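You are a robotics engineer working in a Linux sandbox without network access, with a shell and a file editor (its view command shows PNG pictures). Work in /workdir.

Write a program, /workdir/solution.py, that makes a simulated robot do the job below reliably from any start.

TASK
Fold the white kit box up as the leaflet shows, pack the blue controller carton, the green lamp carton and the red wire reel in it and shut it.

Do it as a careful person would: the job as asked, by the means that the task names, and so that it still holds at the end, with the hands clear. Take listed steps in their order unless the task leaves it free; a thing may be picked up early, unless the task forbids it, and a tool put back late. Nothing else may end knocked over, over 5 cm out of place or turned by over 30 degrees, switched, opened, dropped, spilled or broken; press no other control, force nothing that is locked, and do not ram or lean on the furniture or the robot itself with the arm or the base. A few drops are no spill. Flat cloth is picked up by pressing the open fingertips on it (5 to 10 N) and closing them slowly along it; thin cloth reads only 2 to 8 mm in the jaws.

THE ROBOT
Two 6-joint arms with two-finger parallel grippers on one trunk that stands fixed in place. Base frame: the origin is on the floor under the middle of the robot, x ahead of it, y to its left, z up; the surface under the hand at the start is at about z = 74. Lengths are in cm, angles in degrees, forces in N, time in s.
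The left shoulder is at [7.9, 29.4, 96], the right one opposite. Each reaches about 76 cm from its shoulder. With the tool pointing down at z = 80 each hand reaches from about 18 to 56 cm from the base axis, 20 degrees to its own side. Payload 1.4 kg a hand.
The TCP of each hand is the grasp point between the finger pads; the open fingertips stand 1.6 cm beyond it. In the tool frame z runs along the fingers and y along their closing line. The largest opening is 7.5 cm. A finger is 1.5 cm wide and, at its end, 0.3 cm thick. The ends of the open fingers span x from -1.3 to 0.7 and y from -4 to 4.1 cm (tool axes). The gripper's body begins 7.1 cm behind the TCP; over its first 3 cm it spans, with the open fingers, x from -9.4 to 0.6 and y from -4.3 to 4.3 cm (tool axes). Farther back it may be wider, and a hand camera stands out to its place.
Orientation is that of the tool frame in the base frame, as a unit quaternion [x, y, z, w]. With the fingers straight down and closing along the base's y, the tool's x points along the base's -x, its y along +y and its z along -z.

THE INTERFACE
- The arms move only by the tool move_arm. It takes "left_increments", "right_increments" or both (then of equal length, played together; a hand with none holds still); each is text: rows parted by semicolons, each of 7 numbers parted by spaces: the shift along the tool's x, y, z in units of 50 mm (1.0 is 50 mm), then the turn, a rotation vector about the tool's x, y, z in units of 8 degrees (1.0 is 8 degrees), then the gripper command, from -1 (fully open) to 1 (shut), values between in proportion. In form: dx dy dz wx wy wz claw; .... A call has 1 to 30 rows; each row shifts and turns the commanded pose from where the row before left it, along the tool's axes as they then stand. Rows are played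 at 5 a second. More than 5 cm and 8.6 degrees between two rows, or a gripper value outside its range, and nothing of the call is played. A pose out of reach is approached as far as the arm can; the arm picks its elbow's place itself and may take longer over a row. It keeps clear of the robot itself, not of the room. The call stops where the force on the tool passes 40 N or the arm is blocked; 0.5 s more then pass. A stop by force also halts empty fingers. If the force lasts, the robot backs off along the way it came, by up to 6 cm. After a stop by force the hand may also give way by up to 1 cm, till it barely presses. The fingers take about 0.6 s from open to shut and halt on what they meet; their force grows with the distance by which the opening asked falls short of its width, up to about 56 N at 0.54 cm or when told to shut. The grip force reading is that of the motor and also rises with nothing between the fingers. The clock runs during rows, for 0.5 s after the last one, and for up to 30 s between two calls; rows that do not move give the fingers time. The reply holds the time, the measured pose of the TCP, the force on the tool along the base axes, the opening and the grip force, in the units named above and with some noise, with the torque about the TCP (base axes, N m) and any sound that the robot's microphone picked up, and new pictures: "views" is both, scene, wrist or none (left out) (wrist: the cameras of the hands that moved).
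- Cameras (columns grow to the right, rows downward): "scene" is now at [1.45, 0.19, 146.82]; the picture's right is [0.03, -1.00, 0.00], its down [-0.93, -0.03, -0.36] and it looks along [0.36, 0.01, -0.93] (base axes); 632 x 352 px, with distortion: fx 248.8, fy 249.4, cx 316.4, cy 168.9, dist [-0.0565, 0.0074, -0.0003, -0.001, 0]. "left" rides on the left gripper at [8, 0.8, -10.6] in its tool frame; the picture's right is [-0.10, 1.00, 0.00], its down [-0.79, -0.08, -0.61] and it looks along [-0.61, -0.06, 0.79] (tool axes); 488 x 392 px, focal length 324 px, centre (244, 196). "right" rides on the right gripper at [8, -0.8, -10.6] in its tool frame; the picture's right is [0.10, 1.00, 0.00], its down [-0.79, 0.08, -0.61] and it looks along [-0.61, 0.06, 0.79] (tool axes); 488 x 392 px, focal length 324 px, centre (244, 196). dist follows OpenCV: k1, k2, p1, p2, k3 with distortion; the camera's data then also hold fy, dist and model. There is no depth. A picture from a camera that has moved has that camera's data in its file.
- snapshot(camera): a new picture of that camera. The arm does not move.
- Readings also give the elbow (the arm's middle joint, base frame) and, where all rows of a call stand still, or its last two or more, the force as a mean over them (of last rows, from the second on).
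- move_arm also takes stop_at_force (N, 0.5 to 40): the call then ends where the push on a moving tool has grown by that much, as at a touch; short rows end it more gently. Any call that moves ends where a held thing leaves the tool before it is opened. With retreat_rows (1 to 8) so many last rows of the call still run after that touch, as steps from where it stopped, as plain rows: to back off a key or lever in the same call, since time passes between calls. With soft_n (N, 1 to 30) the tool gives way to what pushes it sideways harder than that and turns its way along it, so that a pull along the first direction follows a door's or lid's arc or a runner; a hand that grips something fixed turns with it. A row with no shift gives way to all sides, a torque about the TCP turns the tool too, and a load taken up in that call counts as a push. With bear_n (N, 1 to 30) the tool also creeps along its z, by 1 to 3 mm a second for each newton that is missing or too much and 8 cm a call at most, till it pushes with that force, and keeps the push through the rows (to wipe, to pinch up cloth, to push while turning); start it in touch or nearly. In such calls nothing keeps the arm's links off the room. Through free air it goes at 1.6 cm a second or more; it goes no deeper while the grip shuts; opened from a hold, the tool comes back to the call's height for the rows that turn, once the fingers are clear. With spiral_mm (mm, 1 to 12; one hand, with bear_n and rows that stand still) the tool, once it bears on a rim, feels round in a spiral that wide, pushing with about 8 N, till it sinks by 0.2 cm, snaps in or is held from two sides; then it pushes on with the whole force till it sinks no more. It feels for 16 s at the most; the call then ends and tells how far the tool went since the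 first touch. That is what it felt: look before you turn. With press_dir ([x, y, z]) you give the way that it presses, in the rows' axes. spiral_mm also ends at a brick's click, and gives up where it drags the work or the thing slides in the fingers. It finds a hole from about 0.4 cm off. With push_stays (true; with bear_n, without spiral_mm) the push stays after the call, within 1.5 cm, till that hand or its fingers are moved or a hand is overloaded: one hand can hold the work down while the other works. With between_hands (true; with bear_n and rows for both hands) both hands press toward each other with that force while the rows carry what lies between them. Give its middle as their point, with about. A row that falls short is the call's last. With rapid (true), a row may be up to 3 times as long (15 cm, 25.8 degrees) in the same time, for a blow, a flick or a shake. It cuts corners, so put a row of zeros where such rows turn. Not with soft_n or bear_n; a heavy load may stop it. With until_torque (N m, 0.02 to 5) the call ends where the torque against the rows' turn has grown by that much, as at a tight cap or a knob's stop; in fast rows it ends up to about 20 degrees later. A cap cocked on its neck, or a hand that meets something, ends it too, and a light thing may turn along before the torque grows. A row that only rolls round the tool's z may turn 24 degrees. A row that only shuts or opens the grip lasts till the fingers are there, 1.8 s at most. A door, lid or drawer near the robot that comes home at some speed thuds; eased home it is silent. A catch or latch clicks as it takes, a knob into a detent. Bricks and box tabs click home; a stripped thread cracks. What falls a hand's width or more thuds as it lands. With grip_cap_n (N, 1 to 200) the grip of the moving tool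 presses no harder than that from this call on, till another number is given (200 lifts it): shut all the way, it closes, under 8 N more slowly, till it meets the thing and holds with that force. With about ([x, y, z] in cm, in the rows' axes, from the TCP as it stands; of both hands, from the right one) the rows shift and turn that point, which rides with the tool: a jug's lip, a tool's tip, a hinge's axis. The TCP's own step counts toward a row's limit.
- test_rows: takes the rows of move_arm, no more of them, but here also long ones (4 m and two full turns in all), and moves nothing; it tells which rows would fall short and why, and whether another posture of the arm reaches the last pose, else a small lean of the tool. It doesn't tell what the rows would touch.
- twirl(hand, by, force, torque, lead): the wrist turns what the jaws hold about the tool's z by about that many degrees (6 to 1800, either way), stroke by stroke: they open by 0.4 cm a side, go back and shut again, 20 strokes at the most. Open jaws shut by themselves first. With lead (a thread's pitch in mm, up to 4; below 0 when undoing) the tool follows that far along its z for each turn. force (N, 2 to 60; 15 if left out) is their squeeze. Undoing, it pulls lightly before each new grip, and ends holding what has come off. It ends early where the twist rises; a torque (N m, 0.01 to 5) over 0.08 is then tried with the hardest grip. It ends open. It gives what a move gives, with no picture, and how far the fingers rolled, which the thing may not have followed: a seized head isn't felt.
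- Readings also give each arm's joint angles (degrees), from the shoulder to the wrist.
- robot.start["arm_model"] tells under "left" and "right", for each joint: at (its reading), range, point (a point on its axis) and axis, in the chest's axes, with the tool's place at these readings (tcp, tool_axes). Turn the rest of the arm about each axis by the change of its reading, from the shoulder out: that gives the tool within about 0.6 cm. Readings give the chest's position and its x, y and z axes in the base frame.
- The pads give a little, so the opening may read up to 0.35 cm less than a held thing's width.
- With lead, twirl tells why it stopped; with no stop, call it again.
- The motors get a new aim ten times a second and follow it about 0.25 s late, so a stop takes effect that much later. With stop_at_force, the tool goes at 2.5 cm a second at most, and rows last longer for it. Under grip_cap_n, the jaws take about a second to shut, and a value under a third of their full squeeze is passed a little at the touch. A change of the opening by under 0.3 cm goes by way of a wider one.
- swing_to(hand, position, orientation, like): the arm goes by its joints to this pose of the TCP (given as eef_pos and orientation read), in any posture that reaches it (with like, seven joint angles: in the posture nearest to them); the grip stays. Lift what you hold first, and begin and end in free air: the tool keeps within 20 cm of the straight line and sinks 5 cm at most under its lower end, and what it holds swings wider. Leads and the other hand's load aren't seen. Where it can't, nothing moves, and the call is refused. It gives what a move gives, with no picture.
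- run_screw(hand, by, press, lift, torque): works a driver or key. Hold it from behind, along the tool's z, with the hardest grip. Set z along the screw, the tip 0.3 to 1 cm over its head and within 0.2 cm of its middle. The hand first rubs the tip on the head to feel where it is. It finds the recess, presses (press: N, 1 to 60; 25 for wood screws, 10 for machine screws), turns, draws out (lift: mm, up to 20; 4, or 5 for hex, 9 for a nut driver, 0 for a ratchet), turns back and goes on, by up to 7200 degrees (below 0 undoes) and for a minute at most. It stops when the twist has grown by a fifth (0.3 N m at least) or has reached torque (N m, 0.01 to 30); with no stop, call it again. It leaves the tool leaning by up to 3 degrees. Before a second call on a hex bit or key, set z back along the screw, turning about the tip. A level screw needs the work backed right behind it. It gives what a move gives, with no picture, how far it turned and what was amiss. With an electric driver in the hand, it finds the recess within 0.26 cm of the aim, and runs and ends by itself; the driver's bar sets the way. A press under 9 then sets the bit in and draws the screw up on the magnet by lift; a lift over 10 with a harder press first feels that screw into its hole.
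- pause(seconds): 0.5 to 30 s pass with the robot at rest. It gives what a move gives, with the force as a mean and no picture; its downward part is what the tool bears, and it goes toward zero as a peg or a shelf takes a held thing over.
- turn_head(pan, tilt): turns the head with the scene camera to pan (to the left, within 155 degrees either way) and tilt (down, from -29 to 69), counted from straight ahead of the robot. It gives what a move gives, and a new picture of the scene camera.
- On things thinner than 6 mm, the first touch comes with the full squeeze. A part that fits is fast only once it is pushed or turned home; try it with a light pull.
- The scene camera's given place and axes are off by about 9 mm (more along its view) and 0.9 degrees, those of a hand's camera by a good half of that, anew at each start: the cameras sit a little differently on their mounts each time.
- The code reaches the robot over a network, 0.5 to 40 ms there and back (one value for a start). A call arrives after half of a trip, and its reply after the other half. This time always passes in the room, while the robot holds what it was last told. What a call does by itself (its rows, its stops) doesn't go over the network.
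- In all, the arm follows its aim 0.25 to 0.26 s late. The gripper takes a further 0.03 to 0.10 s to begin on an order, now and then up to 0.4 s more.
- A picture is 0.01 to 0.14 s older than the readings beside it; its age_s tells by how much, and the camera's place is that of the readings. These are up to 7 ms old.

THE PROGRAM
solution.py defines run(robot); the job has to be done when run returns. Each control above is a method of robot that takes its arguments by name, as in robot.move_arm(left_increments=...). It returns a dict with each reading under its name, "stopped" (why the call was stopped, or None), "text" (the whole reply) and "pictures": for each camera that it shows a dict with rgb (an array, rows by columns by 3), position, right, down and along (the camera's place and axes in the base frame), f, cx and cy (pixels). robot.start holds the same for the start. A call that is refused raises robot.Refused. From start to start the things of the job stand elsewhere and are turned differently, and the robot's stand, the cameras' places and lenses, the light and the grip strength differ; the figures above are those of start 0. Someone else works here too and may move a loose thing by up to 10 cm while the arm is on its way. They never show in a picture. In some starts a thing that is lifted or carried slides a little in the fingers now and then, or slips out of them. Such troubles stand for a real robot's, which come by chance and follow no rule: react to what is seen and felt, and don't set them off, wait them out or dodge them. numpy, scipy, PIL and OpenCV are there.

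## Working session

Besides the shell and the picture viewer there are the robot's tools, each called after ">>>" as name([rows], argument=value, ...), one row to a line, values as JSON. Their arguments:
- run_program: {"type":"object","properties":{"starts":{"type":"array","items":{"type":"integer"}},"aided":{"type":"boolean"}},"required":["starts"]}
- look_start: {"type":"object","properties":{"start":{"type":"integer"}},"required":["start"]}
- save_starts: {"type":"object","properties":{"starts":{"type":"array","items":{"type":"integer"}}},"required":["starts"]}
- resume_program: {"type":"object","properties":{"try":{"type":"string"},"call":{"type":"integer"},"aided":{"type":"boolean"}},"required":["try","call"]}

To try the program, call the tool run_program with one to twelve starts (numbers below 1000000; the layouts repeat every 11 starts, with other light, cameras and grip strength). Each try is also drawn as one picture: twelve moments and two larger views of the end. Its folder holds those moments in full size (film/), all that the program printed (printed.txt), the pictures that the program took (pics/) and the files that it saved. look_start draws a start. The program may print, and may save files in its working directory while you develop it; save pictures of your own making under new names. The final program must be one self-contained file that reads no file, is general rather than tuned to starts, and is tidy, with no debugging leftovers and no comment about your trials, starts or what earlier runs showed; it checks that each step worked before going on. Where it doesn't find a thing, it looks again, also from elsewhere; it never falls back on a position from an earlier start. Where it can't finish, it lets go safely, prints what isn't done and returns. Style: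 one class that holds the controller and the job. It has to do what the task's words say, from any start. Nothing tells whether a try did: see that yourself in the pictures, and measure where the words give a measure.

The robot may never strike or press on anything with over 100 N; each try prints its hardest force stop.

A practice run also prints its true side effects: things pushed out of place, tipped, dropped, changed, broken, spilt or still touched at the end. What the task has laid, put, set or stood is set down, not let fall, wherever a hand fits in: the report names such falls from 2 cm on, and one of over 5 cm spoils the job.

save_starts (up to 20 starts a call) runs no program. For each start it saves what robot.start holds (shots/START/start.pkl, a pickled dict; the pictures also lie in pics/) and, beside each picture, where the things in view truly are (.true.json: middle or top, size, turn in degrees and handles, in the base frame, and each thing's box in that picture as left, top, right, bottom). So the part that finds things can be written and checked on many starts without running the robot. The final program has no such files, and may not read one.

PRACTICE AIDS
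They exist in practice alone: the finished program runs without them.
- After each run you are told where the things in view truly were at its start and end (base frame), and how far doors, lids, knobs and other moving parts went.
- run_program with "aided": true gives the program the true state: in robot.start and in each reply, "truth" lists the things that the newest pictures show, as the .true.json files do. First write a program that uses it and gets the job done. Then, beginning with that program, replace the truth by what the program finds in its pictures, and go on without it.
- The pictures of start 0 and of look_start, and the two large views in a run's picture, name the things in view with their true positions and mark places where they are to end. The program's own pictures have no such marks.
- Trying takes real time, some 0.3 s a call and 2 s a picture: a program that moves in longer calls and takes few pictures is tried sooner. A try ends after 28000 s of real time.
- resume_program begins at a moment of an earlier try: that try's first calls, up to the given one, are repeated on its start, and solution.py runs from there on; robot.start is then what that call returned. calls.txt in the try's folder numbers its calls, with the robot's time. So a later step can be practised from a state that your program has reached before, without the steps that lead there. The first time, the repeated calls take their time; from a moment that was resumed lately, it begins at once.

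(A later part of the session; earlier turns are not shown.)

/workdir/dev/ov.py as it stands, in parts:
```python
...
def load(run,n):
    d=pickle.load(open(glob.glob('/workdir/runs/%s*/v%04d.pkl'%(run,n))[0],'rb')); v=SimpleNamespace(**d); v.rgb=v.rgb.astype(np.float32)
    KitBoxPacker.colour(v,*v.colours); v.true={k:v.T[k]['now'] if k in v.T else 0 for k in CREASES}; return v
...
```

```bash
cd /workdir; cat src/g_pack.py src/h_lid.py src/y_job.py; sed -n 1,110p src/a_head.py
```

```text
    # ---------------------------------------------------------------- the lid's panels and the packing

    def fold_flap(self):
        self.station(LID_TO_RIGHT, 3)
        self.fold_up('right', 'flap')

    def fold_wing(self, side):
        self.station(LID_TO_ROBOT)
        self.fold_up(OTHER[side], side + ' wing')

    def packing_pose(self, name, hand, R):
        """The pose in which a hand that has taken an item with the axes R sets it down in the box."""
        x, y = PLACES[name]
        camera = self.way({BLUE: -SIDE[hand] * Y, GREEN: X, REEL: self.reel_end * Y}[name])
        return self.at(x, 0.25 + self.reel_end * y, CARD + 0.5), turn(Z, heading(camera) - heading(R[:, 0])) @ R

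    def packing_grasp(self, name, grasps):
        for hand, R in grasps:
            p, axes = self.packing_pose(name, hand, R)
            if self.reachable(hand, [(p + 7 * Z, axes), (p, axes)]) == 2:
                return hand, R, R
        return None

    def inside(self, name, place):
        """Whether an item lies on the box's floor, clear of where the wings and the flap go."""
        x, y, _ = (vec(*place[:2], TABLE) - self.at(0, 0, 0)) @ turn(Z, self.box[2])
        half = vec(*ITEMS[name]) / 2
        reach = half if name == REEL else abs(turn(Z, place[2] - self.box[2])[:2, :2]) @ half
        return abs(x) + reach[0] < 8.0 and abs(y - 0.4) + reach[1] < 5.8

    def pack(self, name):
        self.station(PACKING)
        self.locate(*self.loose)
        self.reel_end = self.reel_end or -np.sign(self.items[REEL][1])
        hand, taken = self.pick(name, lambda grasps: self.packing_grasp(name, grasps))
        p, R = self.packing_pose(name, hand, taken)
        self.travel({hand: (vec(*p[:2], TABLE + 6.9), R, 0)}, height=6.9)
        self.check_place(hand)
        view = self.view(hand)
        view.mask[:] = 0
        tip = self.pose(hand)[0]
        seen = self.find_item(view, name, tip[2] - TABLE - 0.45)
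        if seen is None or norm(seen[:2] - tip[:2]) > 2.5:
            raise Trouble(f'the {name} has shifted in the fingers')
        p, R = self.packing_pose(name, hand, taken)
        along = level(heading(R[:, 0]))
        p -= along * (along[:2] @ (seen[:2] - tip[:2]))
        self.release(hand, p + self.settle(hand, p + 6.1 * Z, R), R)
        seen = self.find_item(self.view(hand), name, CARD)
        self.retire(hand)
        if seen is None:
            seen = self.find_item(self.view('scene'), name, CARD)
        if seen is None or not self.inside(name, seen):
            raise Trouble(f'the {name} does not lie in its place in the box')
        self.loose.remove(name)

    # ---------------------------------------------------------------- the lid

    def lift_lid(self, hand):
        """Lift the lid by a wing, which breaks the back wall's crease, and let it sink back."""
        hinge, out = self.at(0, 6.65, CARD / 2), self.way(Y)

        def wing(angle):
            return hinge + self.way(8.2 * X) + 11.5 * raised(out, angle) + 1.7 * raised(out, angle + 90), tool(out)

        p, R = wing(self.bend['back wall'])
        self.travel({hand: (p + 4.5 * Z, R, 3.5)}, height=9)
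        self.go(hand, (p + self.settle(hand, p + 3.3 * Z, R), R), stop_at_force=12)
        self.working['back wall'] = 0, 97
        self.grip(hand, 0, 12)
        self.go(hand, *[wing(angle) for angle in np.linspace(self.bend['back wall'], 58, 8)], step=1.2)
        self.call('pause', seconds=1.5)
        self.bend['back wall'] = 20
        self.go(hand, *[wing(angle) for angle in np.linspace(58, 24, 4)], step=1.2)
        self.grip(hand, 3)
        self.go(hand, (wing(24)[0] + 4.5 * Z, R), (self.at(6, 24, 16), tool(out + self.way(X), out, 20)))
        self.look(hand)

    def on_lid(self, angle, push=0.0):
        """The pose and the force of the open hand, one fingertip on the lid that stands at this angle.

        From 144 degrees on, the other fingertip backs the back wall against a push on the flap.
        """
        out = self.way(Y)
        normal, lean = raised(out, angle + 90), min(44, 188 - angle)
        tip = (self.at(0, 6.65, CARD / 2) + 5.1 * raised(out, min(angle, 90))
               + np.interp(angle, [110, 144, 182], [7.5, 6.7, 7.3]) * raised(out, angle) - 0.2 * normal)
        force = (19 / 7 if angle > 90 else 19 / 12) * normal
        force -= max(0, push + force @ out) * out
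        return tip + OPEN / 2 * raised(out, -lean), tool(self.way(X), out, lean), force

    def on_flap(self, angle, bend):
        """The pose and the force of a fingertip that keeps the flap bent, clear of the front wall."""
        out = self.way(Y)
        corner = self.at(0, 6.65, 5.25) + 12.25 * raised(out, angle)
        radius, normal = min(3.0, corner[2] - TABLE - 6.4), raised(out, angle + bend + 90)
        p = corner + radius * raised(out, angle + bend) - 0.35 * normal
        return p, tool(self.way(X), -out, 35), 0.3 * max(0, bend - 58) / radius * normal

    def swing_lid(self, hand):
        """Get under the lid, stand the back wall up and bring the lid over the box."""
        hinge, out = self.at(0, 6.65, CARD / 2), self.way(Y)
        R = tool(self.way(X), out, 42)

        def flank(angle, width=0):
            p = hinge + 17.15 * raised(out, angle) + 4 * R[:, 2] - (0.96 + width / 2) * raised(out, 138)
            return p, R, width

        self.go(hand, (self.at(0, 30, 12), R, 0), grip_cap_n=200)
        p = flank(18)[0]
        self.go(hand, (p + 5 * out, R), (p, R), step=2)
        self.bend.update({'back wall': 51, 'lid': 50})
        self.go(hand, *[flank(angle) for angle in (30, 40, 50, 58)],
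                *[flank(58, width) for width in np.linspace(1, OPEN, 7)], step=1.2)
        self.lead[hand] = np.zeros(3)
        self.follow(hand, *[self.on_lid(angle) for angle in (70, 80, 90, 100, 112, 124, 134)])
        self.steer({hand: self.on_lid(143)}, 0.5, limit=15)

    def tuck(self, hand, pusher):
        """Bend the flap in with one hand, so that it passes inside the front wall as the lid comes down."""
        out = self.way(Y)
        p, R, _ = self.on_flap(148, 15)
        held, axes = self.pose(hand)
        self.go(hand, (held + 0.7 * Z, axes), (self.at(0, -11, 8), R), (self.at(0, -11, 13), R), step=1)
        self.lead[hand] = self.settle(hand, p, R)
        for angle, bend in ((148, 50), (148, 65), (148, 80), (148, 92), (149, 102), (152, 105), (156, 105),
                            (160, 104), (165, 102)):
            goal = self.on_flap(angle, bend)
            self.steer({hand: goal, pusher: self.on_lid(angle, goal[2] @ out)}, 0.5, limit=15)
        p = self.pose(hand)[0]
        self.move({hand: [(p - 2 * out + 0.5 * Z, R), (self.at(0, -14, 11), R)],
                   pusher: [self.pushing(pusher, *self.on_lid(167))]}, step=1)

    def press_lid(self, hand):
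        for angle in (172, 178, 185):
            self.steer({hand: self.on_lid(angle)}, 0.6, limit=17)
        self.call('pause', seconds=3)
        p, R = self.aim(hand)
        self.go(hand, (p + 0.5 * self.way(Y) + 5 * Z, R), step=1)

    def lid_angle(self):
        """The lid's angle from lying open, by a new look; once swung over, it is shut or sprung back."""
        if self.bend['back wall'] > 35:
            self.working = {'back wall': (0, 97), 'lid': (0, 100)}
            self.choose({'back wall': 88, 'lid': 94, 'flap': 86},
                        *[{'back wall': 49, 'lid': angle, 'flap': 65} for angle in (5, 25, 40, 55)])
        self.look()
        return self.bend['back wall'] + self.bend['lid']

    def shut_lid(self):
        hand, holder = 'right', 'left'
        angle = self.lid_angle()
        if angle < 160:
            self.station(PACKING, 4)
            self.hold(holder, (0, -6.3, 5.4), 26, 32, 4 * self.way(Y))
            for _ in range(3):
                if self.bend['back wall'] < 12:
                    self.lift_lid(hand)
            self.swing_lid(hand)
            self.tuck(holder, hand)
        else:
            p, R, _ = self.on_lid(angle - 5)
            self.travel({hand: (p + 2 * Z, R, OPEN)}, height=12)
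        self.press_lid(hand)
        self.retire(*HANDS)
        self.call('pause', seconds=10)
        if self.lid_angle() < 175:
            raise Trouble('the lid does not stay shut')
    # ---------------------------------------------------------------- the job

    def prepare(self):
        self.persist(self.survey)
        self.persist(self.calibrate)
        self.persist(self.clear_table)
        self.persist(self.station, self.facing_away())
        self.persist(self.calibrate)

    def steps(self):
        return [('make room', self.prepare),
                ('fold the left side', lambda: self.persist(self.fold_side, 'left')),
                ('fold the right side', lambda: self.persist(self.fold_side, 'right')),
                ('fold the front ears', lambda: self.persist(self.fold_ears, 'front')),
                ('fold the back ears', lambda: self.persist(self.fold_ears, 'back')),
                ('fold the double front wall', lambda: self.persist(self.fold_front)),
                ('fold the flap', lambda: self.persist(self.fold_flap)),
                ('fold the right wing', lambda: self.persist(self.fold_wing, 'right')),
                ('fold the left wing', lambda: self.persist(self.fold_wing, 'left')),
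                *[(f'pack the {name}', lambda name=name: self.persist(self.pack, name)) for name in ITEMS],
                ('shut the lid', lambda: self.persist(self.shut_lid))]

    def work(self):
        steps = self.steps()
        for done, (_, step) in enumerate(steps):
            self.working = {}
            try:
                step()
            except Trouble as trouble:
                print(f'Stopped: {trouble}. Not done: ' + '; '.join(text for text, _ in steps[done:]) + '.')
                return
        print('The kit box is folded, packed and shut.')
"""Fold the white kit box, pack the two cartons and the reel, and shut the lid.

Lengths are in cm, angles in degrees, forces in N. A pose is the place of the point between the
fingertips together with the tool's axes. The box frame has its origin on the table under the
middle of the floor, x toward the right side and y toward the lid.
"""
from collections import namedtuple
from contextlib import suppress
from itertools import product
from types import SimpleNamespace

import cv2
import numpy as np
from scipy.ndimage import gaussian_filter, map_coordinates
from scipy.optimize import least_squares
from scipy.spatial.transform import Rotation

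X, Y, Z = np.eye(3)
TABLE = 74.0
STAND = 17.2  # the grippers stay ahead of this x, clear of the robot's own stand

HANDS = ('left', 'right')
SIDE = {'left': 1, 'right': -1}
OTHER = {'left': 'right', 'right': 'left'}
JOINTS = [0, 1, 3, 4, 5, 6]  # the readings that belong to real joints
STIFFNESS = np.array([300, 210, 210, 15, 15.5, 10.5])  # N m / rad
TIP = 1.6  # from the TCP to the fingertips
OPEN = 7.5
# Likely size of an arm's errors: joint offsets, place and turn of its base and of its camera.
ARM_ERRORS = np.repeat([2.0, 0.9, 1.0, 0.5, 0.4], [6, 3, 3, 3, 3])
HEAD_ERRORS = np.repeat([0.8, 0.6], 3)

CARD = 0.3
SLOT = (2.9, 6.55, -6.12, -5.67)  # the floor's slots: x from, x to (on both sides), y from, y to
BLUE, GREEN, REEL = 'blue controller carton', 'green lamp carton', 'red wire reel'
ITEMS = {BLUE: (7.6, 5.2), GREEN: (7.0, 3.8), REEL: (4.8, 4.8)}
ITEM_HEIGHT = 1.8
# Where the items go, from the middle of the inside; y counts toward the end that the reel goes to.
PLACES = {BLUE: (-4.1, 0), GREEN: (3.1, -2.35), REEL: (3.4, 2.45)}

FLEX = 0.08  # cm / N that the fingertips give way sideways beyond what the joints tell
CREASE_MOMENT = 18.0  # N cm
# Poses of the box (x, y, yaw) in which the hands reach the panels that are worked on.
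LID_TO_RIGHT = np.array([37.0, 3.0, -180.0])
LID_TO_ROBOT = np.array([48.0, 0.0, 90.0])
PACKING = np.array([35.5, 1.5, -180.0])

# The panels that are lifted from the table: the middle of the crease, the panel's length, where
# the box is held meanwhile, the angle to bend it to and the least angle that it has to keep.
Fold = namedtuple('Fold', 'hinge length hold peak enough')
FOLDS = {'left side': Fold((-8.65, 0), 5.15, (1.5, 0), 162, 84),
         'right side': Fold((8.65, 0), 5.15, (-1.5, 0), 162, 84),
         'front wall': Fold((0, -6.65), 5.1, None, None, None),
         'inner wall': Fold((2.8, -12.45), 4.85, None, None, None),
         'flap': Fold((0, 24), 4.2, (0, 15.5), 103, 50),
         'left wing': Fold((-8.25, 19.2), 4.25, (1, 18), 166, 84),
         'right wing': Fold((8.25, 19.2), 4.25, (-1, 18), 166, 84)}


class Trouble(Exception):
    """A step cannot be carried out."""


def vec(*values):
    return np.array(values, float)


def norm(v):
    return np.linalg.norm(v)


def unit(v):
    return np.asarray(v, float) / norm(v)


def sin(angle):
    return np.sin(np.radians(angle))


def cos(angle):
    return np.cos(np.radians(angle))


def wrap(angle):
    return (angle + 180) % 360 - 180


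def heading(v):
    return np.degrees(np.arctan2(v[1], v[0]))


def level(angle):
    """The horizontal direction with this heading."""
    return vec(cos(angle), sin(angle), 0)


def raised(out, angle):
    """The horizontal direction `out`, lifted by an angle."""
    return cos(angle) * out + sin(angle) * Z


def turn(axis, angle):
    x, y, z = unit(axis)
    skew = np.array([[0, -z, y], [z, 0, -x], [-y, x, 0]])
    return np.eye(3) + sin(angle) * skew + (1 - cos(angle)) * skew @ skew


def to_rotvec(R):
    return np.degrees(Rotation.from_matrix(R).as_rotvec())
```

```bash
cd /workdir; cat src/c_vision.py; cat dev/harness.py; cat dev/ed.py; cat dev/sum.sh; cat dev/build.py
```

```text
    # ---------------------------------------------------------------- pictures

    def view(self, name):
        """A new picture, with the camera at its calibrated place and the robot masked out."""
        if name != 'scene':
            self.call('pause', seconds=0.5)
        view = camera_of(self.call('snapshot', camera=name)['pictures'][name])
        view.name, view.given = name, (view.p, view.R)
        view.q = None if name == 'scene' else self.joints(name)
        view.p, view.R = self.camera_pose(view, self.arm, self.head)
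        view.mask = self.robot_mask(view)
        if name not in self.colours:
            self.colours[name] = self.learn_colours(view)
        self.colour(view, *self.colours[name])
        return view

    @staticmethod
    def colour(view, wood, card):
        blueness = view.rgb[..., 2] - wood[2] / wood[0] * view.rgb[..., 0]
        darkness = 0.5 * np.maximum(0.8 * wood[0] - view.rgb[..., 0], 0)
        view.card = gaussian_filter([blueness, blueness + darkness], (0, 0.6, 0.6))
        view.balanced = view.rgb / card

    def camera_pose(self, view, arms, head):
        p, R = view.given
        if view.name == 'scene':
            return p + head[:3], from_rotvec(head[3:]) @ R
        nominal, arm = self.nominal[view.name], arms[view.name]
        (read, read_axes), (true, true_axes) = forward(nominal, view.q)[:2], forward(arm, view.q)[:2]
        axes = R @ nominal.eye_axes.T
        tip = true + (p - axes @ nominal.eye - read)
        axes = true_axes @ read_axes.T @ axes
        return tip + axes @ arm.eye, axes @ arm.eye_axes

    def robot_mask(self, view):
        mask = np.zeros(view.rgb.shape[:2], np.uint8)
        for hand in HANDS:
            tip, R, joints, _ = forward(self.arm[hand], self.joints(hand))
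            own, half = view.name == hand, self.width(hand) / 2
            margin = 0.35 if hand in self.tips else 1.0
            margin += 0 if own else 0.4
            solids = [[(x, y, z) for x in (1, -9.6) for y in (-6.5, 6.5) for z in (-8.3, -13)]]
            sections = ((margin, -0.5, 0.25), (-4, -4.2, 1.0), (-8.7, -9.4, 2.6))
            for way in (1, -1):
                solids += [[(x, way * (half + y), z) for z, fin, thick in pair
                            for x in (0.6 + margin, fin - margin) for y in (-margin, thick + margin)]
                           for pair in (sections[:2], sections[1:])]
            solids = [tip + np.array(solid) @ R.T for solid in solids]
            if not own:
                ball = np.vstack([np.eye(3), -np.eye(3)])
                wrist = tip - 16 * R[:, 2]
                for a, b, radius in ((wrist, tip + R @ self.arm[hand].eye, 3.2),
                                     (wrist, joints[4], 6.5), (joints[4], joints[3], 7),
                                     (joints[3], joints[2], 8), (joints[2], joints[1], 8)):
                    solids.append(np.vstack([a + radius * ball, b + radius * ball]))
            for solid in solids:
                if ((solid - view.p) @ view.R[:, 2] > 3).any():
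                    outline = cv2.convexHull(project(view, solid).astype(np.int32))
                    cv2.fillConvexPoly(mask, outline, 1)
        return mask

    @staticmethod
    def learn_colours(view):
        """The colours that this camera gives to the wood and to the white card."""
        table = grid(28, 62, -35, 35, TABLE, 0.4)
        colours = resample(view, view.rgb, table)[resample(view, view.mask, table, 1) == 0]
        colours = colours[colours[:, 0] > 40]
        if len(colours) < 200:
            raise Trouble(f'the {view.name} camera does not see the table')
        ratio = colours[:, 2] / colours[:, 0]
        split = np.mean(np.percentile(ratio, [5, 92]))
        return np.median(colours[ratio < split], 0), np.median(colours[ratio >= split], 0)

    def cardness(self, view, points):
        """From -1 for wood to 1 for card at these points, and 0 where the view cannot tell."""
        wood, card = self.colours[view.name]
        colours = resample(view, view.balanced, points)
        ratio, low = colours[..., 2] / (colours[..., 0] + 1e-3), wood[2] / wood[0] * card[0] / card[2]
        score = np.clip(2 * (ratio - low) / (1 - low) - 1, -1, 1)
        seen = (resample(view, view.mask, points, 1) == 0) & (colours[..., 0] > 0.15)
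        return (score * seen * np.where(score > 0, np.minimum(colours[..., 0] / 0.6, 1), 1)).astype(np.float32)

    # ---------------------------------------------------------------- the box

    def search_box(self, view, turns):
        """Match the box's silhouette, turned by each of these angles, all over the table."""
        step, reach = 0.5, 32
        x, y, yaw = self.box
        around = grid(x - reach, x + reach + 0.1, y - reach, y + reach + 0.1, TABLE, step)
        depth, _ = cast(panel_frames(self.box, self.bend), view.p, around.reshape(-1, 3) - view.p)
        shape = (depth < 2).reshape(around.shape[:2]).astype(np.float32)
        template = 2.5 * shape - 1.5 * cv2.dilate(shape, np.ones((11, 11)))
        seen = self.cardness(view, grid(15 - reach, 70 + reach, -40 - reach, 40 + reach, TABLE, step))
        matches = []
        for angle in turns:
            spin = cv2.getRotationMatrix2D((reach / step, reach / step), float(angle), 1)
            scores = cv2.matchTemplate(seen, cv2.warpAffine(template, spin, shape.shape), cv2.TM_CCORR)
            _, score, _, (column, row) = cv2.minMaxLoc(scores)
            matches.append((score, 15 + row * step, -40 + column * step, wrap(yaw + angle)))
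        return vec(*max(matches)[1:])

    @staticmethod
    def fit(views, box, bend, spread, reach):
        """Fit the box's edges to the views.

        The unknowns are the box's x, y and yaw, the bends, and a shift and a turn of each camera.
        `spread` is how far each may stray, `reach` how far off an edge is first looked for.
        """
        first = 3 + len(CREASES)
        prior = np.r_[box, [bend[name] for name in CREASES], np.zeros(6 * len(views))]
        state, free = prior.copy(), np.flatnonzero(spread)
        pull = np.diag(spread[free] ** -2.0)

        def unpack(x):
            cameras = [nudged(view, change) for view, change in zip(views, x[first:].reshape(-1, 6))]
            return panel_frames(x[:3], dict(zip(CREASES, x[3:first]))), cameras

        def misses(x):
            frames, cameras = unpack(x)
            return np.concatenate([((project(camera, edge_points(frames, which)) - target) * normals).sum(1)
                                   for camera, (which, target, normals, *_) in zip(cameras, matches)])

        for span in np.r_[np.geomspace(reach, 0.2, int(3 + 2 * np.sqrt(reach))), 0.2]:
            frames, cameras = unpack(state)
            matches = []
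            for camera in cameras:
                which, pixels, normals, kind = visible_edges(frames, camera, np.arange(len(EDGE_POINT)))
                window = max(2, span * camera.lens[0, 0] / norm(camera.p - frames[1][0]))
                shift, clear = find_edges(camera, pixels, normals, kind, window)
                matches.append((which, pixels + shift[:, None] * normals, normals, clear,
                                np.full(len(which), window)))
            which, _, _, clear, window = (np.concatenate(part) for part in zip(*matches))
            miss = misses(state)
            J = np.stack([misses(state + 0.01 * np.eye(len(state))[k]) - miss for k in free], 1) / 0.01
            for share in (0.6, 0.4, 0.25, 0.18):
                scale = np.maximum(share * window, 0.7)
                weight = clear / (1 + (miss / scale) ** 2) ** 2 / (2 * scale) ** 2
                knowledge = J.T @ (J * weight[:, None])
                change = -np.linalg.solve(knowledge + pull,
                                          J.T @ (weight * miss) + pull @ (state - prior)[free])
                state[free] += change
                miss = miss + J @ change
        good = (clear > 0.25) & (abs(miss) < 1.5)
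        return SimpleNamespace(
            box=state[:3], bend=dict(zip(CREASES, state[3:first])), cameras=unpack(state)[1],
            knowledge=knowledge, good=good, panel=EDGE_PANEL[which],
            share=good.sum() / (len(good) + 10))

    def sight_blank(self, view, slack):
        """Locate a camera against the flat blank, for the calibration; None if that fails."""
        spread = np.r_[np.zeros(3 + len(CREASES)), np.repeat([slack, 2 * slack], 3)]
        for reach in (2 * slack, slack, 3 * slack):
            fit = self.fit([view], self.box, self.bend, spread, reach)
            if fit.share > 0.7 and fit.good.sum() > 100:
                camera, R = fit.cameras[0], turn(Z, self.box[2])
                noise = np.linalg.inv(fit.knowledge + 1e-3 * np.eye(6)) + np.diag(np.repeat([0.05, 0.15], 3) ** 2)
                return SimpleNamespace(
                    name=view.name, given=view.given, q=view.q, p=(camera.p - self.at(0, 0, 0)) @ R,
                    R=R.T @ camera.R, weight=np.linalg.cholesky(np.linalg.inv(noise)).T)
        return None

    def find_tips(self, hand, views):
        """The directions, in the hand camera's axes, in which it sees its two open fingertips."""
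        brightest = cv2.GaussianBlur(np.max([view.rgb.mean(2) for view in views], 0), (0, 0), 0.7)
        camera = placed(views[0], self.nominal[hand].eye, self.nominal[hand].eye_axes)
        found = []
        for way in (1, -1):
            tip = vec(0.48, way * 3.98, 0)
            left, top = project(camera, tip).astype(int) - 45
            window = brightest[top:top + 100, left:left + 90]
            dark, light = np.percentile(window, [2, 60])
            _, labels = cv2.connectedComponents((window < (dark + light) / 2).astype(np.uint8))
            rows, columns = np.nonzero(np.isin(labels, labels[-1]) & (labels > 0))
            if light > 2.2 * dark and len(rows) and rows.min() > 0:
                pixel = left + columns[rows <= rows.min() + 2].mean(), top + rows.min()
                found.append((tip, rays(camera, [pixel])[0] @ camera.R))
        return found

    def calibrate(self):
        """Work out the errors of the arms and cameras from pictures of the flat blank."""
        stations = ((0, 6, 15, 0, 0), (-6, 9, 8, 0, 35), (5, 5, 10, -70, 0), (-4, 0, 9, 30, -10),
                    (3, 8, 11, -125, 5), (2, -3, 8, 0, 22), (-8, 4, 12, -35, 12))
        sightings = [self.sight_blank(self.view('scene'), 1.0)]
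        for hand in HANDS:
            side, shoulder = SIDE[hand], self.arm[hand].point[0] * [1, 1, 0] + TABLE * Z
            middle = self.at(0, 3, 0) - shoulder
            middle = shoulder + middle * min(1, 44 / norm(middle))
            views = []
            for x, y, z, roll, lean in stations:
                goal = middle + (x, side * y, z), tool(level(180 + side * roll), side * Y, lean), OPEN
                if self.reachable(hand, [goal]) and goal[0][0] < self.leaflet - 14:
                    self.travel({hand: goal}, height=8)
                    views.append(self.view(hand))
            self.retire(hand)
            found = [self.sight_blank(view, 0.8 if self.sightings else 1.8) for view in views]
            if sum(sighting is not None for sighting in found) < 3:
                raise Trouble(f'the {hand} camera does not make out the blank')
            sightings += found
            self.tips[hand] = self.find_tips(hand, views)
        self.sightings.append((self.box, [sighting for sighting in sightings if sighting]))
        self.adjust()

    def adjust(self):
        """Choose the errors, and the places of the blank, that fit all sightings best."""
        spread = np.r_[ARM_ERRORS, ARM_ERRORS, HEAD_ERRORS, [5, 5, 8] * len(self.sightings)]

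        def unpack(x):
            x = x * spread
            arms = {hand: with_errors(self.nominal[hand], errors)
                    for hand, errors in zip(HANDS, x[:36].reshape(2, 18))}
            boxes = [box + change for (box, _), change in zip(self.sightings, x[42:].reshape(-1, 3))]
            return arms, x[36:42], boxes

        def misses(x):
            arms, head, boxes = unpack(x)
            parts = [x]
            for box, (_, sightings) in zip(boxes, self.sightings):
                origin, axes = vec(*box[:2], TABLE), turn(Z, box[2])
                for seen in sightings:
                    p, R = self.camera_pose(seen, arms, head)
                    miss = np.r_[p - origin - axes @ seen.p, to_rotvec(R @ (axes @ seen.R).T)]
                    parts.append(seen.weight @ miss)
            for hand, arm in arms.items():
                for tip, direction in self.tips[hand]:
                    local = (tip - arm.eye) @ arm.eye_axes
                    parts.append((local - local[2] * direction)[:2] / 0.04)
            return np.concatenate(parts)

        best = least_squares(misses, np.zeros(len(spread)), loss='soft_l1', f_scale=2.5, max_nfev=25).x
        self.arm, self.head, boxes = unpack(best)
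        self.box = boxes[-1]

    def at(self, x, y, z):
        """A point of the box frame in the base frame."""
        return vec(*self.box[:2], TABLE) + self.way(vec(x, y, z))

    def way(self, direction):
        return turn(Z, self.box[2]) @ direction

    def best_bend(self, views, name):
        """That angle of a crease for which the views show the most of its panels' edges."""
        moving = {name}
        for panel, (parent, *_) in PANELS.items():
            if parent in moving:
                moving.add(panel)
        which = np.flatnonzero(np.isin(EDGE_PANEL, [NAMES.index(panel) for panel in moving]))

        def evidence(angle):
            frames = panel_frames(self.box, {**self.bend, name: angle})
            total = 2 * np.exp(-0.5 * ((angle - self.bend[name]) / 8) ** 2)
            for view in views:
                _, *edges = visible_edges(frames, view, which)
                window = max(1.5, 0.25 * view.lens[0, 0] / norm(view.p - frames[1][0]))
                shift, clear = find_edges(view, *edges, window)
                total += (clear * np.exp(-0.5 * (shift / window) ** 2) - 0.3).sum()
            return total

        return max(np.arange(*self.working[name], 3.0), key=evidence)

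    def choose(self, *guesses):
        """Take over that one of these sets of bends which fits a new picture best."""
        views = [self.view('scene')]
        spread = np.r_[1, 1, 3, [4 * (name in guesses[0]) for name in CREASES], np.zeros(6)]
        self.bend = max(({**self.bend, **guess} for guess in guesses),
                        key=lambda bend: self.fit(views, self.box, bend, spread, 1.2).share)

    def look(self, *cameras, moved=0.5):
        """Find the box anew, and the bends of the creases being worked on.

        `moved` is how far the box is likely to have gone.
        """
        views = [self.view(name) for name in (*cameras, 'scene')]

        def refit(loose, moved):
            bends = [6 if name in loose else 2 * (self.bend[name] != 0) for name in CREASES]
            spread = np.r_[moved, moved, 4 * moved, bends]
            for view in views:
                spread = np.r_[spread, np.repeat([0.03, 0.02] if view.name == 'scene' else [0.1, 0.25], 3)]
            return self.fit(views, self.box, self.bend, spread, 1.5 * moved + 0.3)

        fit = refit((), moved)
        if fit.share < 0.55:
            self.box = self.search_box(views[-1], range(-45, 46, 3))
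            fit = max(fit, refit((), 1.0), key=lambda result: result.share)
        self.box = fit.box
        if self.working:
            for name in list(self.working) * min(2, len(self.working)):
                self.bend[name] = self.best_bend(fit.cameras, name)
            fit = refit(self.working, 0.3)
        if fit.share < 0.4:
            raise Trouble('the box is not to be seen as expected')
        self.box = fit.box
        self.bend = {name: angle * (abs(angle) > 3) for name, angle in fit.bend.items()}
        return fit

    # ---------------------------------------------------------------- the room and the items

    def survey(self):
        """Find the blank, the table's front edge and the leaflet."""
        self.travel({hand: (vec(30, 40 * SIDE[hand], TABLE + 19), tool(-X), OPEN) for hand in HANDS},
                    height=19)
        for tilt in (60, 54, 66):
            self.call('turn_head', pan=0, tilt=tilt)
            view = self.view('scene')
            self.box = vec(40, 0, 0)
            self.box = self.search_box(view, range(0, 360, 4))
            spread = np.r_[2, 2, 5, np.zeros(len(CREASES)), HEAD_ERRORS]
            fit = self.fit([view], self.box, self.bend, spread, 1.5)
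            if fit.share > 0.6:
                break
        else:
            raise Trouble('the flat blank is not to be seen')
        self.box = fit.box
        view = fit.cameras[0]
        table = grid(8, 95, -25, 25, TABLE, 0.5)
        depth, _ = cast(panel_frames(self.box, self.bend), view.p, table.reshape(-1, 3) - view.p)
        bare = cv2.erode((depth > 2).reshape(table.shape[:2]).astype(np.uint8), np.ones((5, 5))) > 0
        seen, red = self.cardness(view, table), resample(view, view.rgb, table)[..., 0]
        wood = (seen < -0.3) & (red > 0.6 * self.colours['scene'][0][0])
        self.table_edge = table[np.argmax(wood.sum(1) > 0.5 * bare.sum(1)), 0, 0]
        upright = cv2.erode(((seen > -0.2) & bare).astype(np.uint8), np.ones((15, 7)), anchor=(3, 0))
        beyond = table[upright.any(1) & (table[:, 0, 0] > self.table_edge + 35), 0, 0]
        self.leaflet = beyond.min() if len(beyond) else 80

    @staticmethod
    def coloured(view, name):
        """The pixels that have a carton's colour."""
        r, g, b = np.moveaxis(cv2.GaussianBlur(view.balanced, (0, 0), 0.6), -1, 0)
        if name == BLUE:
            return np.uint8((b > 1.25 * r + 0.03) & (b > 1.15 * g))
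        return np.uint8((g > 1.12 * r + 0.02) & (g > 1.12 * b))

    def find_carton(self, view, name, height):
        """Centre and heading of a carton whose bottom is this high, from its coloured outline."""
        blobs = cv2.morphologyEx(self.coloured(view, name), cv2.MORPH_CLOSE, np.ones((5, 5)))
        length, width = ITEMS[name]
        corners = np.array([(x * length / 2, y * width / 2, z * ITEM_HEIGHT)
                            for x in (1, -1) for y in (1, -1) for z in (0, 1)])
        compass = np.array([level(angle)[:2] for angle in range(0, 360, 10)]).T
        top, found = TABLE + height + ITEM_HEIGHT, []
        for contour in cv2.findContours(blobs, cv2.RETR_EXTERNAL, cv2.CHAIN_APPROX_SIMPLE)[0]:
            outline = on_plane(view, cv2.convexHull(contour), top)[:, :2].astype(np.float32)
            x, y = outline.mean(0)
            if not (0.5 < cv2.contourArea(outline) / (length * width) < 2.2 and 12 < x < 75 and abs(y) < 55):
                continue
            extent = (outline @ compass).max(0)

            def misses(pose):
                ends = vec(*pose[:2], TABLE + height) + corners @ turn(Z, pose[2]).T - view.p
                shadow = view.p + ends * (top - view.p[2]) / ends[:, 2:]
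                return np.r_[(shadow[:, :2] @ compass).max(0) - extent - pose[3], pose[3]]

            found += [least_squares(misses, (x, y, yaw, 0.1), loss='cauchy', f_scale=0.15)
                      for yaw in (0, 45, 90, 135)]
        found = [fit for fit in found if np.median(abs(fit.fun)) < 0.3 and abs(fit.x[3] - 0.2) < 0.6]
        return min(found, key=lambda fit: fit.cost).x[:3] if found else None

    def find_reel(self, view, height):
        """Centre of the reel whose bottom is this high: a white label inside a dark rim."""
        step = 0.12
        table = grid(12, 70, -55, 58, TABLE + height + ITEM_HEIGHT, step)
        seen = resample(view, view.mask | self.coloured(view, GREEN), table, 1) == 0
        seen &= (table - view.p) @ view.R[:, 2] > 5
        red, _, blue = np.moveaxis(np.sqrt(resample(view, view.balanced, table)), -1, 0)
        white, shade = np.minimum(red, blue), 0.3 * red + 0.7 * blue
        radius = np.linalg.norm(np.mgrid[-20:21, -20:21], axis=0) * step
        label, rim = (radius > 0.6) & (radius < 1.55), (radius > 1.95) & (radius < 2.3)
        compass = np.arctan2(*np.mgrid[-20:21, -20:21]) // (np.pi / 3) % 6

        def mean(image, zone):
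            return cv2.filter2D(np.float32(image), -1, zone / zone.sum())

        steps = np.sort([mean(white, label & (compass == k)) - mean(shade, rim & (compass == k))
                         for k in range(6)], 0)
        score = (steps[0] + steps[1] + steps.mean(0)) / 3 / (mean(white, label) + 0.1)
        score *= mean(seen, radius < 2.3) > 0.93
        row, column = np.unravel_index(score.argmax(), score.shape)
        return vec(*table[row, column, :2], 0) if score[row, column] > 0.23 else None

    def find_item(self, view, name, height=0.0):
        return self.find_reel(view, height) if name == REEL else self.find_carton(view, name, height)

"""dev wrapper: logs against truth, checkpoints and resume"""
import sys,glob,pickle,time,traceback,os
sys.path.insert(0,'/workdir/dev')
from box import *
np.set_printoptions(precision=2,suppress=True,linewidth=200)
SH={'left side':'LS','right side':'RS','left front ear':'LF','left back ear':'LB','right front ear':'RF','right back ear':'RB','front wall':'FW','wall top':'WT','inner wall':'IW','back wall':'BW','lid':'LID','left wing':'LW','right wing':'RW','flap':'FL'}
class Dev(KitBoxPacker):
    last={}; until=None; watch=(); verbose=False
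    def __init__(s,robot):
        s.f=open('log.txt','a'); s.t0=time.time()
        if 'arm_model' in robot.start and robot.start['clock']<0.01:
            s.n=0; s.T={}; s.stage=0; super().__init__(robot); s.note(robot.start)
        else:
            key=(round(robot.start['clock'],1),tuple(robot.start['left_eef_pos']),tuple(robot.start['right_eef_pos'])); best=None
            for f in sorted(glob.glob('/workdir/runs/*/ck*.key')):
                k=pickle.load(open(f,'rb')); d=abs(k[0]-key[0])+norm(np.subtract(k[1],key[1]))+norm(np.subtract(k[2],key[2]))
                if best is None or d<=best[0]: best=d,f
            assert best[0]<0.6,best
            s.__dict__.update(pickle.load(open(best[1][:-4]+'.pkl','rb'))); s.robot=robot; s.P('resumed',best); s.__dict__.setdefault('lead',{h:np.zeros(3) for h in HANDS}); s.__dict__.setdefault('loose',set(ITEMS)); s.__dict__.setdefault('working',{}); s.__dict__.setdefault('carrying',None); s.__dict__.setdefault('reel_end',None); s.bend={k:v*(abs(v)>3.9) for k,v in s.bend.items()}
    def P(s,*a): print(s.n,*a,file=s.f,flush=True)
    def note(s,r):
        for t in r.get('truth') or []:
            s.T[t['name'].replace('white kit box ','').replace('lid wing','wing').replace('lid flap','flap').replace('white kit box','box')]=t
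    def call(s,control,**kw):
        r=super().call(control,**kw); s.last=kw; s.n+=1; s.note(r)
        if control!='snapshot':
            for l in r['text'].split('\n'):
                if not l.startswith(('clock','left_','right_','chest','head pan','left joints','right joints','stops so far')): s.P('  !',l[:170])
        if s.verbose and control!='snapshot' and kw.get('seconds')!=0.5: s.rep(sys._getframe(1).f_code.co_name)
        return r
    def rep(s,tag=''):
        st=[f.name for f in traceback.extract_stack() if f.filename.endswith('box.py') and f.name not in('call','play','move','go','persist')]
        b=s.T.get('box'); t=' '
        for h in HANDS if s.box is not None else ():
            p,R=s.pose(h); Rb=turn(Z,s.box[2])
            if p[2]<TABLE+14 and (h+'_increments' in s.last or 'seconds' in s.last or not s.verbose): t+='%s%s F%s w%.1f '%(h[0],((p-s.at(0,0,0))@Rb).round(1),(s.force(h)@Rb).round(0).astype(int),s.width(h))
        s.P('/'.join(st[-2:])+t+' '.join('%s=%.0f'%(SH[k],s.T[k]['now']) for k in s.watch if k in s.T and abs(s.T[k]['now'])>1.5),*(['B%.1f,%.1f,%d t%d'%(*b['centre'][:2],b['yaw'],b['tilt'])] if b else []))
    def view(s,name):
        v=super().view(name)
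        pickle.dump(dict(name=v.name,p=v.p,R=v.R,lens=v.lens,dist=v.dist,mask=v.mask,rgb=v.rgb.astype(np.uint8),colours=s.colours[name],box=s.box,bend=dict(s.bend),T=dict(s.T)),open('v%04d.pkl'%s.n,'wb')); return v
    def compare(s):
        b=s.T.get('box')
        t='box %s'%s.box.round(1)+(' err %s'%vec(*(s.box[:2]-b['centre'][:2]),wrap(s.box[2]-b['yaw'])).round(1) if b else '')
        return t+' '+' '.join('%s=%.0f%s'%(SH[k],v,'(%.0f)'%s.T[k]['now'] if k in s.T and abs(v-s.T[k]['now'])>2.5 else '') for k,v in s.bend.items() if abs(v)>3 or abs(s.T.get(k,{'now':0})['now'])>3)
    def look(s,*a,**kw):
        f=super().look(*a,**kw); s.P('look',''.join(c[0] for c in a),'%.2f'%f.share,s.compare()); return f
    def survey(s):
        super().survey(); s.P('survey',s.compare(),'edge',s.table_edge,'leaflet',s.leaflet)
    def calibrate(s):
        t=time.time(); super().calibrate(); s.P('calibrated',s.compare(),len(s.sightings[-1][1]),'tips',[len(v) for v in s.tips.values()],'%.0fs'%(time.time()-t),*[(s.nominal[h].at-s.arm[h].at).round(1) for h in HANDS])
    def find_item(s,view,name,height=0.):
        p=super().find_item(view,name,height); t=s.T.get(name)
        s.P('item',name[:4],view.name[0],None if p is None else p.round(1),'' if p is None or not t else 'err %s'%vec(*(p[:2]-t['centre'][:2]),0 if name==REEL else wrap(2*(p[2]-t['yaw']))/2).round(1)); return p
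    def persist(s,action,*a,**kw):
        def logged(*a):
            try: return action(*a)
            except Trouble as e:
                s.P('TROUBLE',e,[f.name for f in traceback.extract_tb(e.__traceback__)][1:]); s.rep()
                if getattr(s,'strict',False): raise RuntimeError(e)
                raise
        return super().persist(logged,*a,**kw)
    def mark(s,tag):
        s.call('pause',seconds=0.5); s.P('MARK',tag,'clock',s.read['clock'],'real %.0f'%(time.time()-s.t0))
        pickle.dump((round(s.read['clock'],1),tuple(s.read['left_eef_pos']),tuple(s.read['right_eef_pos'])),open('ck%04d.key'%s.n,'wb'))
        d={k:v for k,v in s.__dict__.items() if k not in('robot','f','t0','until','watch','verbose','strict')}; d['read']={k:v for k,v in s.read.items() if k not in('pictures','truth')}
        pickle.dump(d,open('ck%04d.pkl'%s.n,'wb'))
    def work(s):
        steps=s.steps()
        try:
            while s.stage<min(len(steps),s.until or 99):
                s.working={}; steps[s.stage][1](); s.stage+=1; s.mark('%d %s'%(s.stage,steps[s.stage-1][0]))
        except Exception as e:
            s.P('FAILED',repr(e)[:100],[(f.name,f.lineno) for f in traceback.extract_tb(e.__traceback__)][-4:]); print('FAILED',str(e)[:80])
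def sub(path, old, new, count=1):
    path='/workdir/'+path
    s=open(path).read(); assert old in s, (path, old[:80]); open(path,'w').write(s.replace(old,new,count))
def method(path, name, new):
    """replace a whole method (or top-level function) by new text"""
    import re
    path='/workdir/'+path
    s=open(path).read(); m=re.search(r'^( *)def %s\('%name,s,re.M); assert m,name
    ind=m.group(1); e=re.search(r'\n\n+(?=%s(def |@|# ---|class |[A-Z]))|\n*\Z'%ind,s[m.start():])
    open(path,'w').write(s[:m.start()]+new.strip('\n')+s[m.start()+e.start():])
#!/bin/bash
for d in /workdir/runs/$1_*; do echo "== $(basename $d) $(grep MARK $d/log.txt | tail -1)"; grep -E "TROUBLE|FAILED" $d/log.txt | cut -c1-${2:-150}; done
import glob
open('/workdir/dev/box.py','w').write(''.join(open(f).read() for f in sorted(glob.glob('/workdir/src/*.py'))))
```

```bash
cd /workdir; for d in runs/07[0-2]_*; do echo "$d $(grep -c 'item .* s None' $d/log.txt) of $(grep -c 'item .* s ' $d/log.txt): $(grep 'item .* s None' $d/log.txt | awk '{print $1 ":" $3}' | head -8 | tr '\n' ' ')"; done; ls shots | head -30; python3 - <<'E'
import json,glob,pickle
for s in range(11):
    try:
        d=pickle.load(open(f'/workdir/shots/{s}/start.pkl','rb'))
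    except Exception as e: print(s,e); continue
    t={}
    for f in glob.glob(f'/workdir/shots/{s}/**/*.true.json',recursive=True):
        j=json.load(open(f)); j=j if isinstance(j,list) else j.get('things',j)
        for x in j: t[x['name']]=x
    print(s,d['left_eef_pos'],d['right_eef_pos'],[(k[:5],[round(v) for v in x.get('centre',x.get('top',[0,0]))[:2]]) for k,x in t.items() if not k.startswith('white kit box ')])
E
```

```text
runs/070_start0 2 of 14: 772:gree 799:gree 
runs/071_start1 9 of 42: 93:red 98:red 109:red 324:red 610:red 749:red 765:red 792:red 
runs/071_start10 10 of 37: 49:red 67:red 72:red 84:red 318:red 611:red 750:red 766:red 
runs/071_start7 5 of 44: 49:red 96:gree 101:gree 784:gree 811:gree 
runs/071_start9 0 of 36: 
runs/072_start13 4 of 26: 101:red 106:red 330:red 622:red 
runs/072_start19 13 of 50: 79:red 126:blue 126:red 325:blue 325:red 631:blue 631:red 769:blue 
runs/072_start3 8 of 38: 92:red 97:red 301:red 599:red 734:red 750:red 776:red 803:red 
runs/072_start4 5 of 21: 64:gree 83:red 87:red 91:red 95:red 
runs/072_start5 5 of 21: 79:gree 83:gree 87:gree 91:gree 95:gree 
runs/072_start6 3 of 24: 79:gree 97:gree 102:gree 
0
1
10
2
3
4
5
6
7
8
9
0 [33.78, 20.6, 95.38] [34.13, -50.5, 95.46] [('white', [41, 5]), ('blue ', [48, 29]), ('green', [54, -12]), ('red w', [38, -16])]
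1 [25.69, 9.15, 101.89] [26.19, -7.7, 101.03] [('white', [33, 10]), ('blue ', [41, 30]), ('green', [28, -29]), ('red w', [38, -25])]
2 [31.35, 10.99, 95.36] [30.68, -13.2, 95.28] [('white', [37, 7]), ('blue ', [22, 28]), ('green', [21, -29]), ('red w', [54, -27])]
3 [30.34, 14.4, 100.94] [30.63, -13.36, 95.37] [('white', [40, 4]), ('blue ', [37, 26]), ('green', [40, -21]), ('red w', [55, -15])]
4 [28.39, 17.82, 99.62] [28.49, -42.32, 100.58] [('white', [43, 13]), ('blue ', [47, 44]), ('green', [42, -18]), ('red w', [57, -15])]
5 [28.8, 17.26, 99.02] [31.68, -11.0, 95.4] [('white', [43, 6]), ('blue ', [37, 39]), ('green', [32, -10]), ('red w', [46, -23])]
6 [27.07, 3.75, 95.31] [31.95, -23.33, 99.07] [('white', [40, -3]), ('blue ', [36, 17]), ('green', [50, -24]), ('red w', [25, -31])]
7 [25.88, 8.83, 100.08] [34.61, -19.1, 95.36] [('white', [49, -3]), ('blue ', [34, 22]), ('green', [30, -11]), ('red w', [38, -33])]
8 [31.87, 10.45, 95.37] [35.41, -17.56, 95.42] [('white', [45, 12]), ('blue ', [22, 1]), ('green', [51, -18]), ('red w', [32, -12])]
9 [36.25, 47.12, 95.29] [33.7, -20.68, 97.83] [('white', [53, -9]), ('blue ', [35, 11]), ('green', [34, 0]), ('red w', [30, -31])]
10 [27.35, 0.92, 95.41] [18.81, -52.4, 95.36] [('white', [42, -11]), ('blue ', [24, 26]), ('green', [32, -44]), ('red w', [44, -38])]
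```

```bash
cd /workdir; python3 - <<'E'
import pickle,numpy as np,cv2
ims=[]
for r,n in (('071_start1',324),('071_start10',318),('072_start19',325),('072_start5',79),('072_start3',301),('072_start13',330)):
    v=pickle.load(open(f'runs/{r}/v{n:04d}.pkl','rb')); im=v['rgb'].copy()
    c,_=cv2.findContours(v['mask'],cv2.RETR_LIST,cv2.CHAIN_APPROX_SIMPLE); cv2.drawContours(im,c,-1,(255,0,255),1)
    ims.append(im[60:,40:600])
cv2.imwrite('tmp/a.png',np.vstack([np.hstack(ims[i:i+2]) for i in (0,2,4)])[...,::-1])
E
```

```text
(no output)
```

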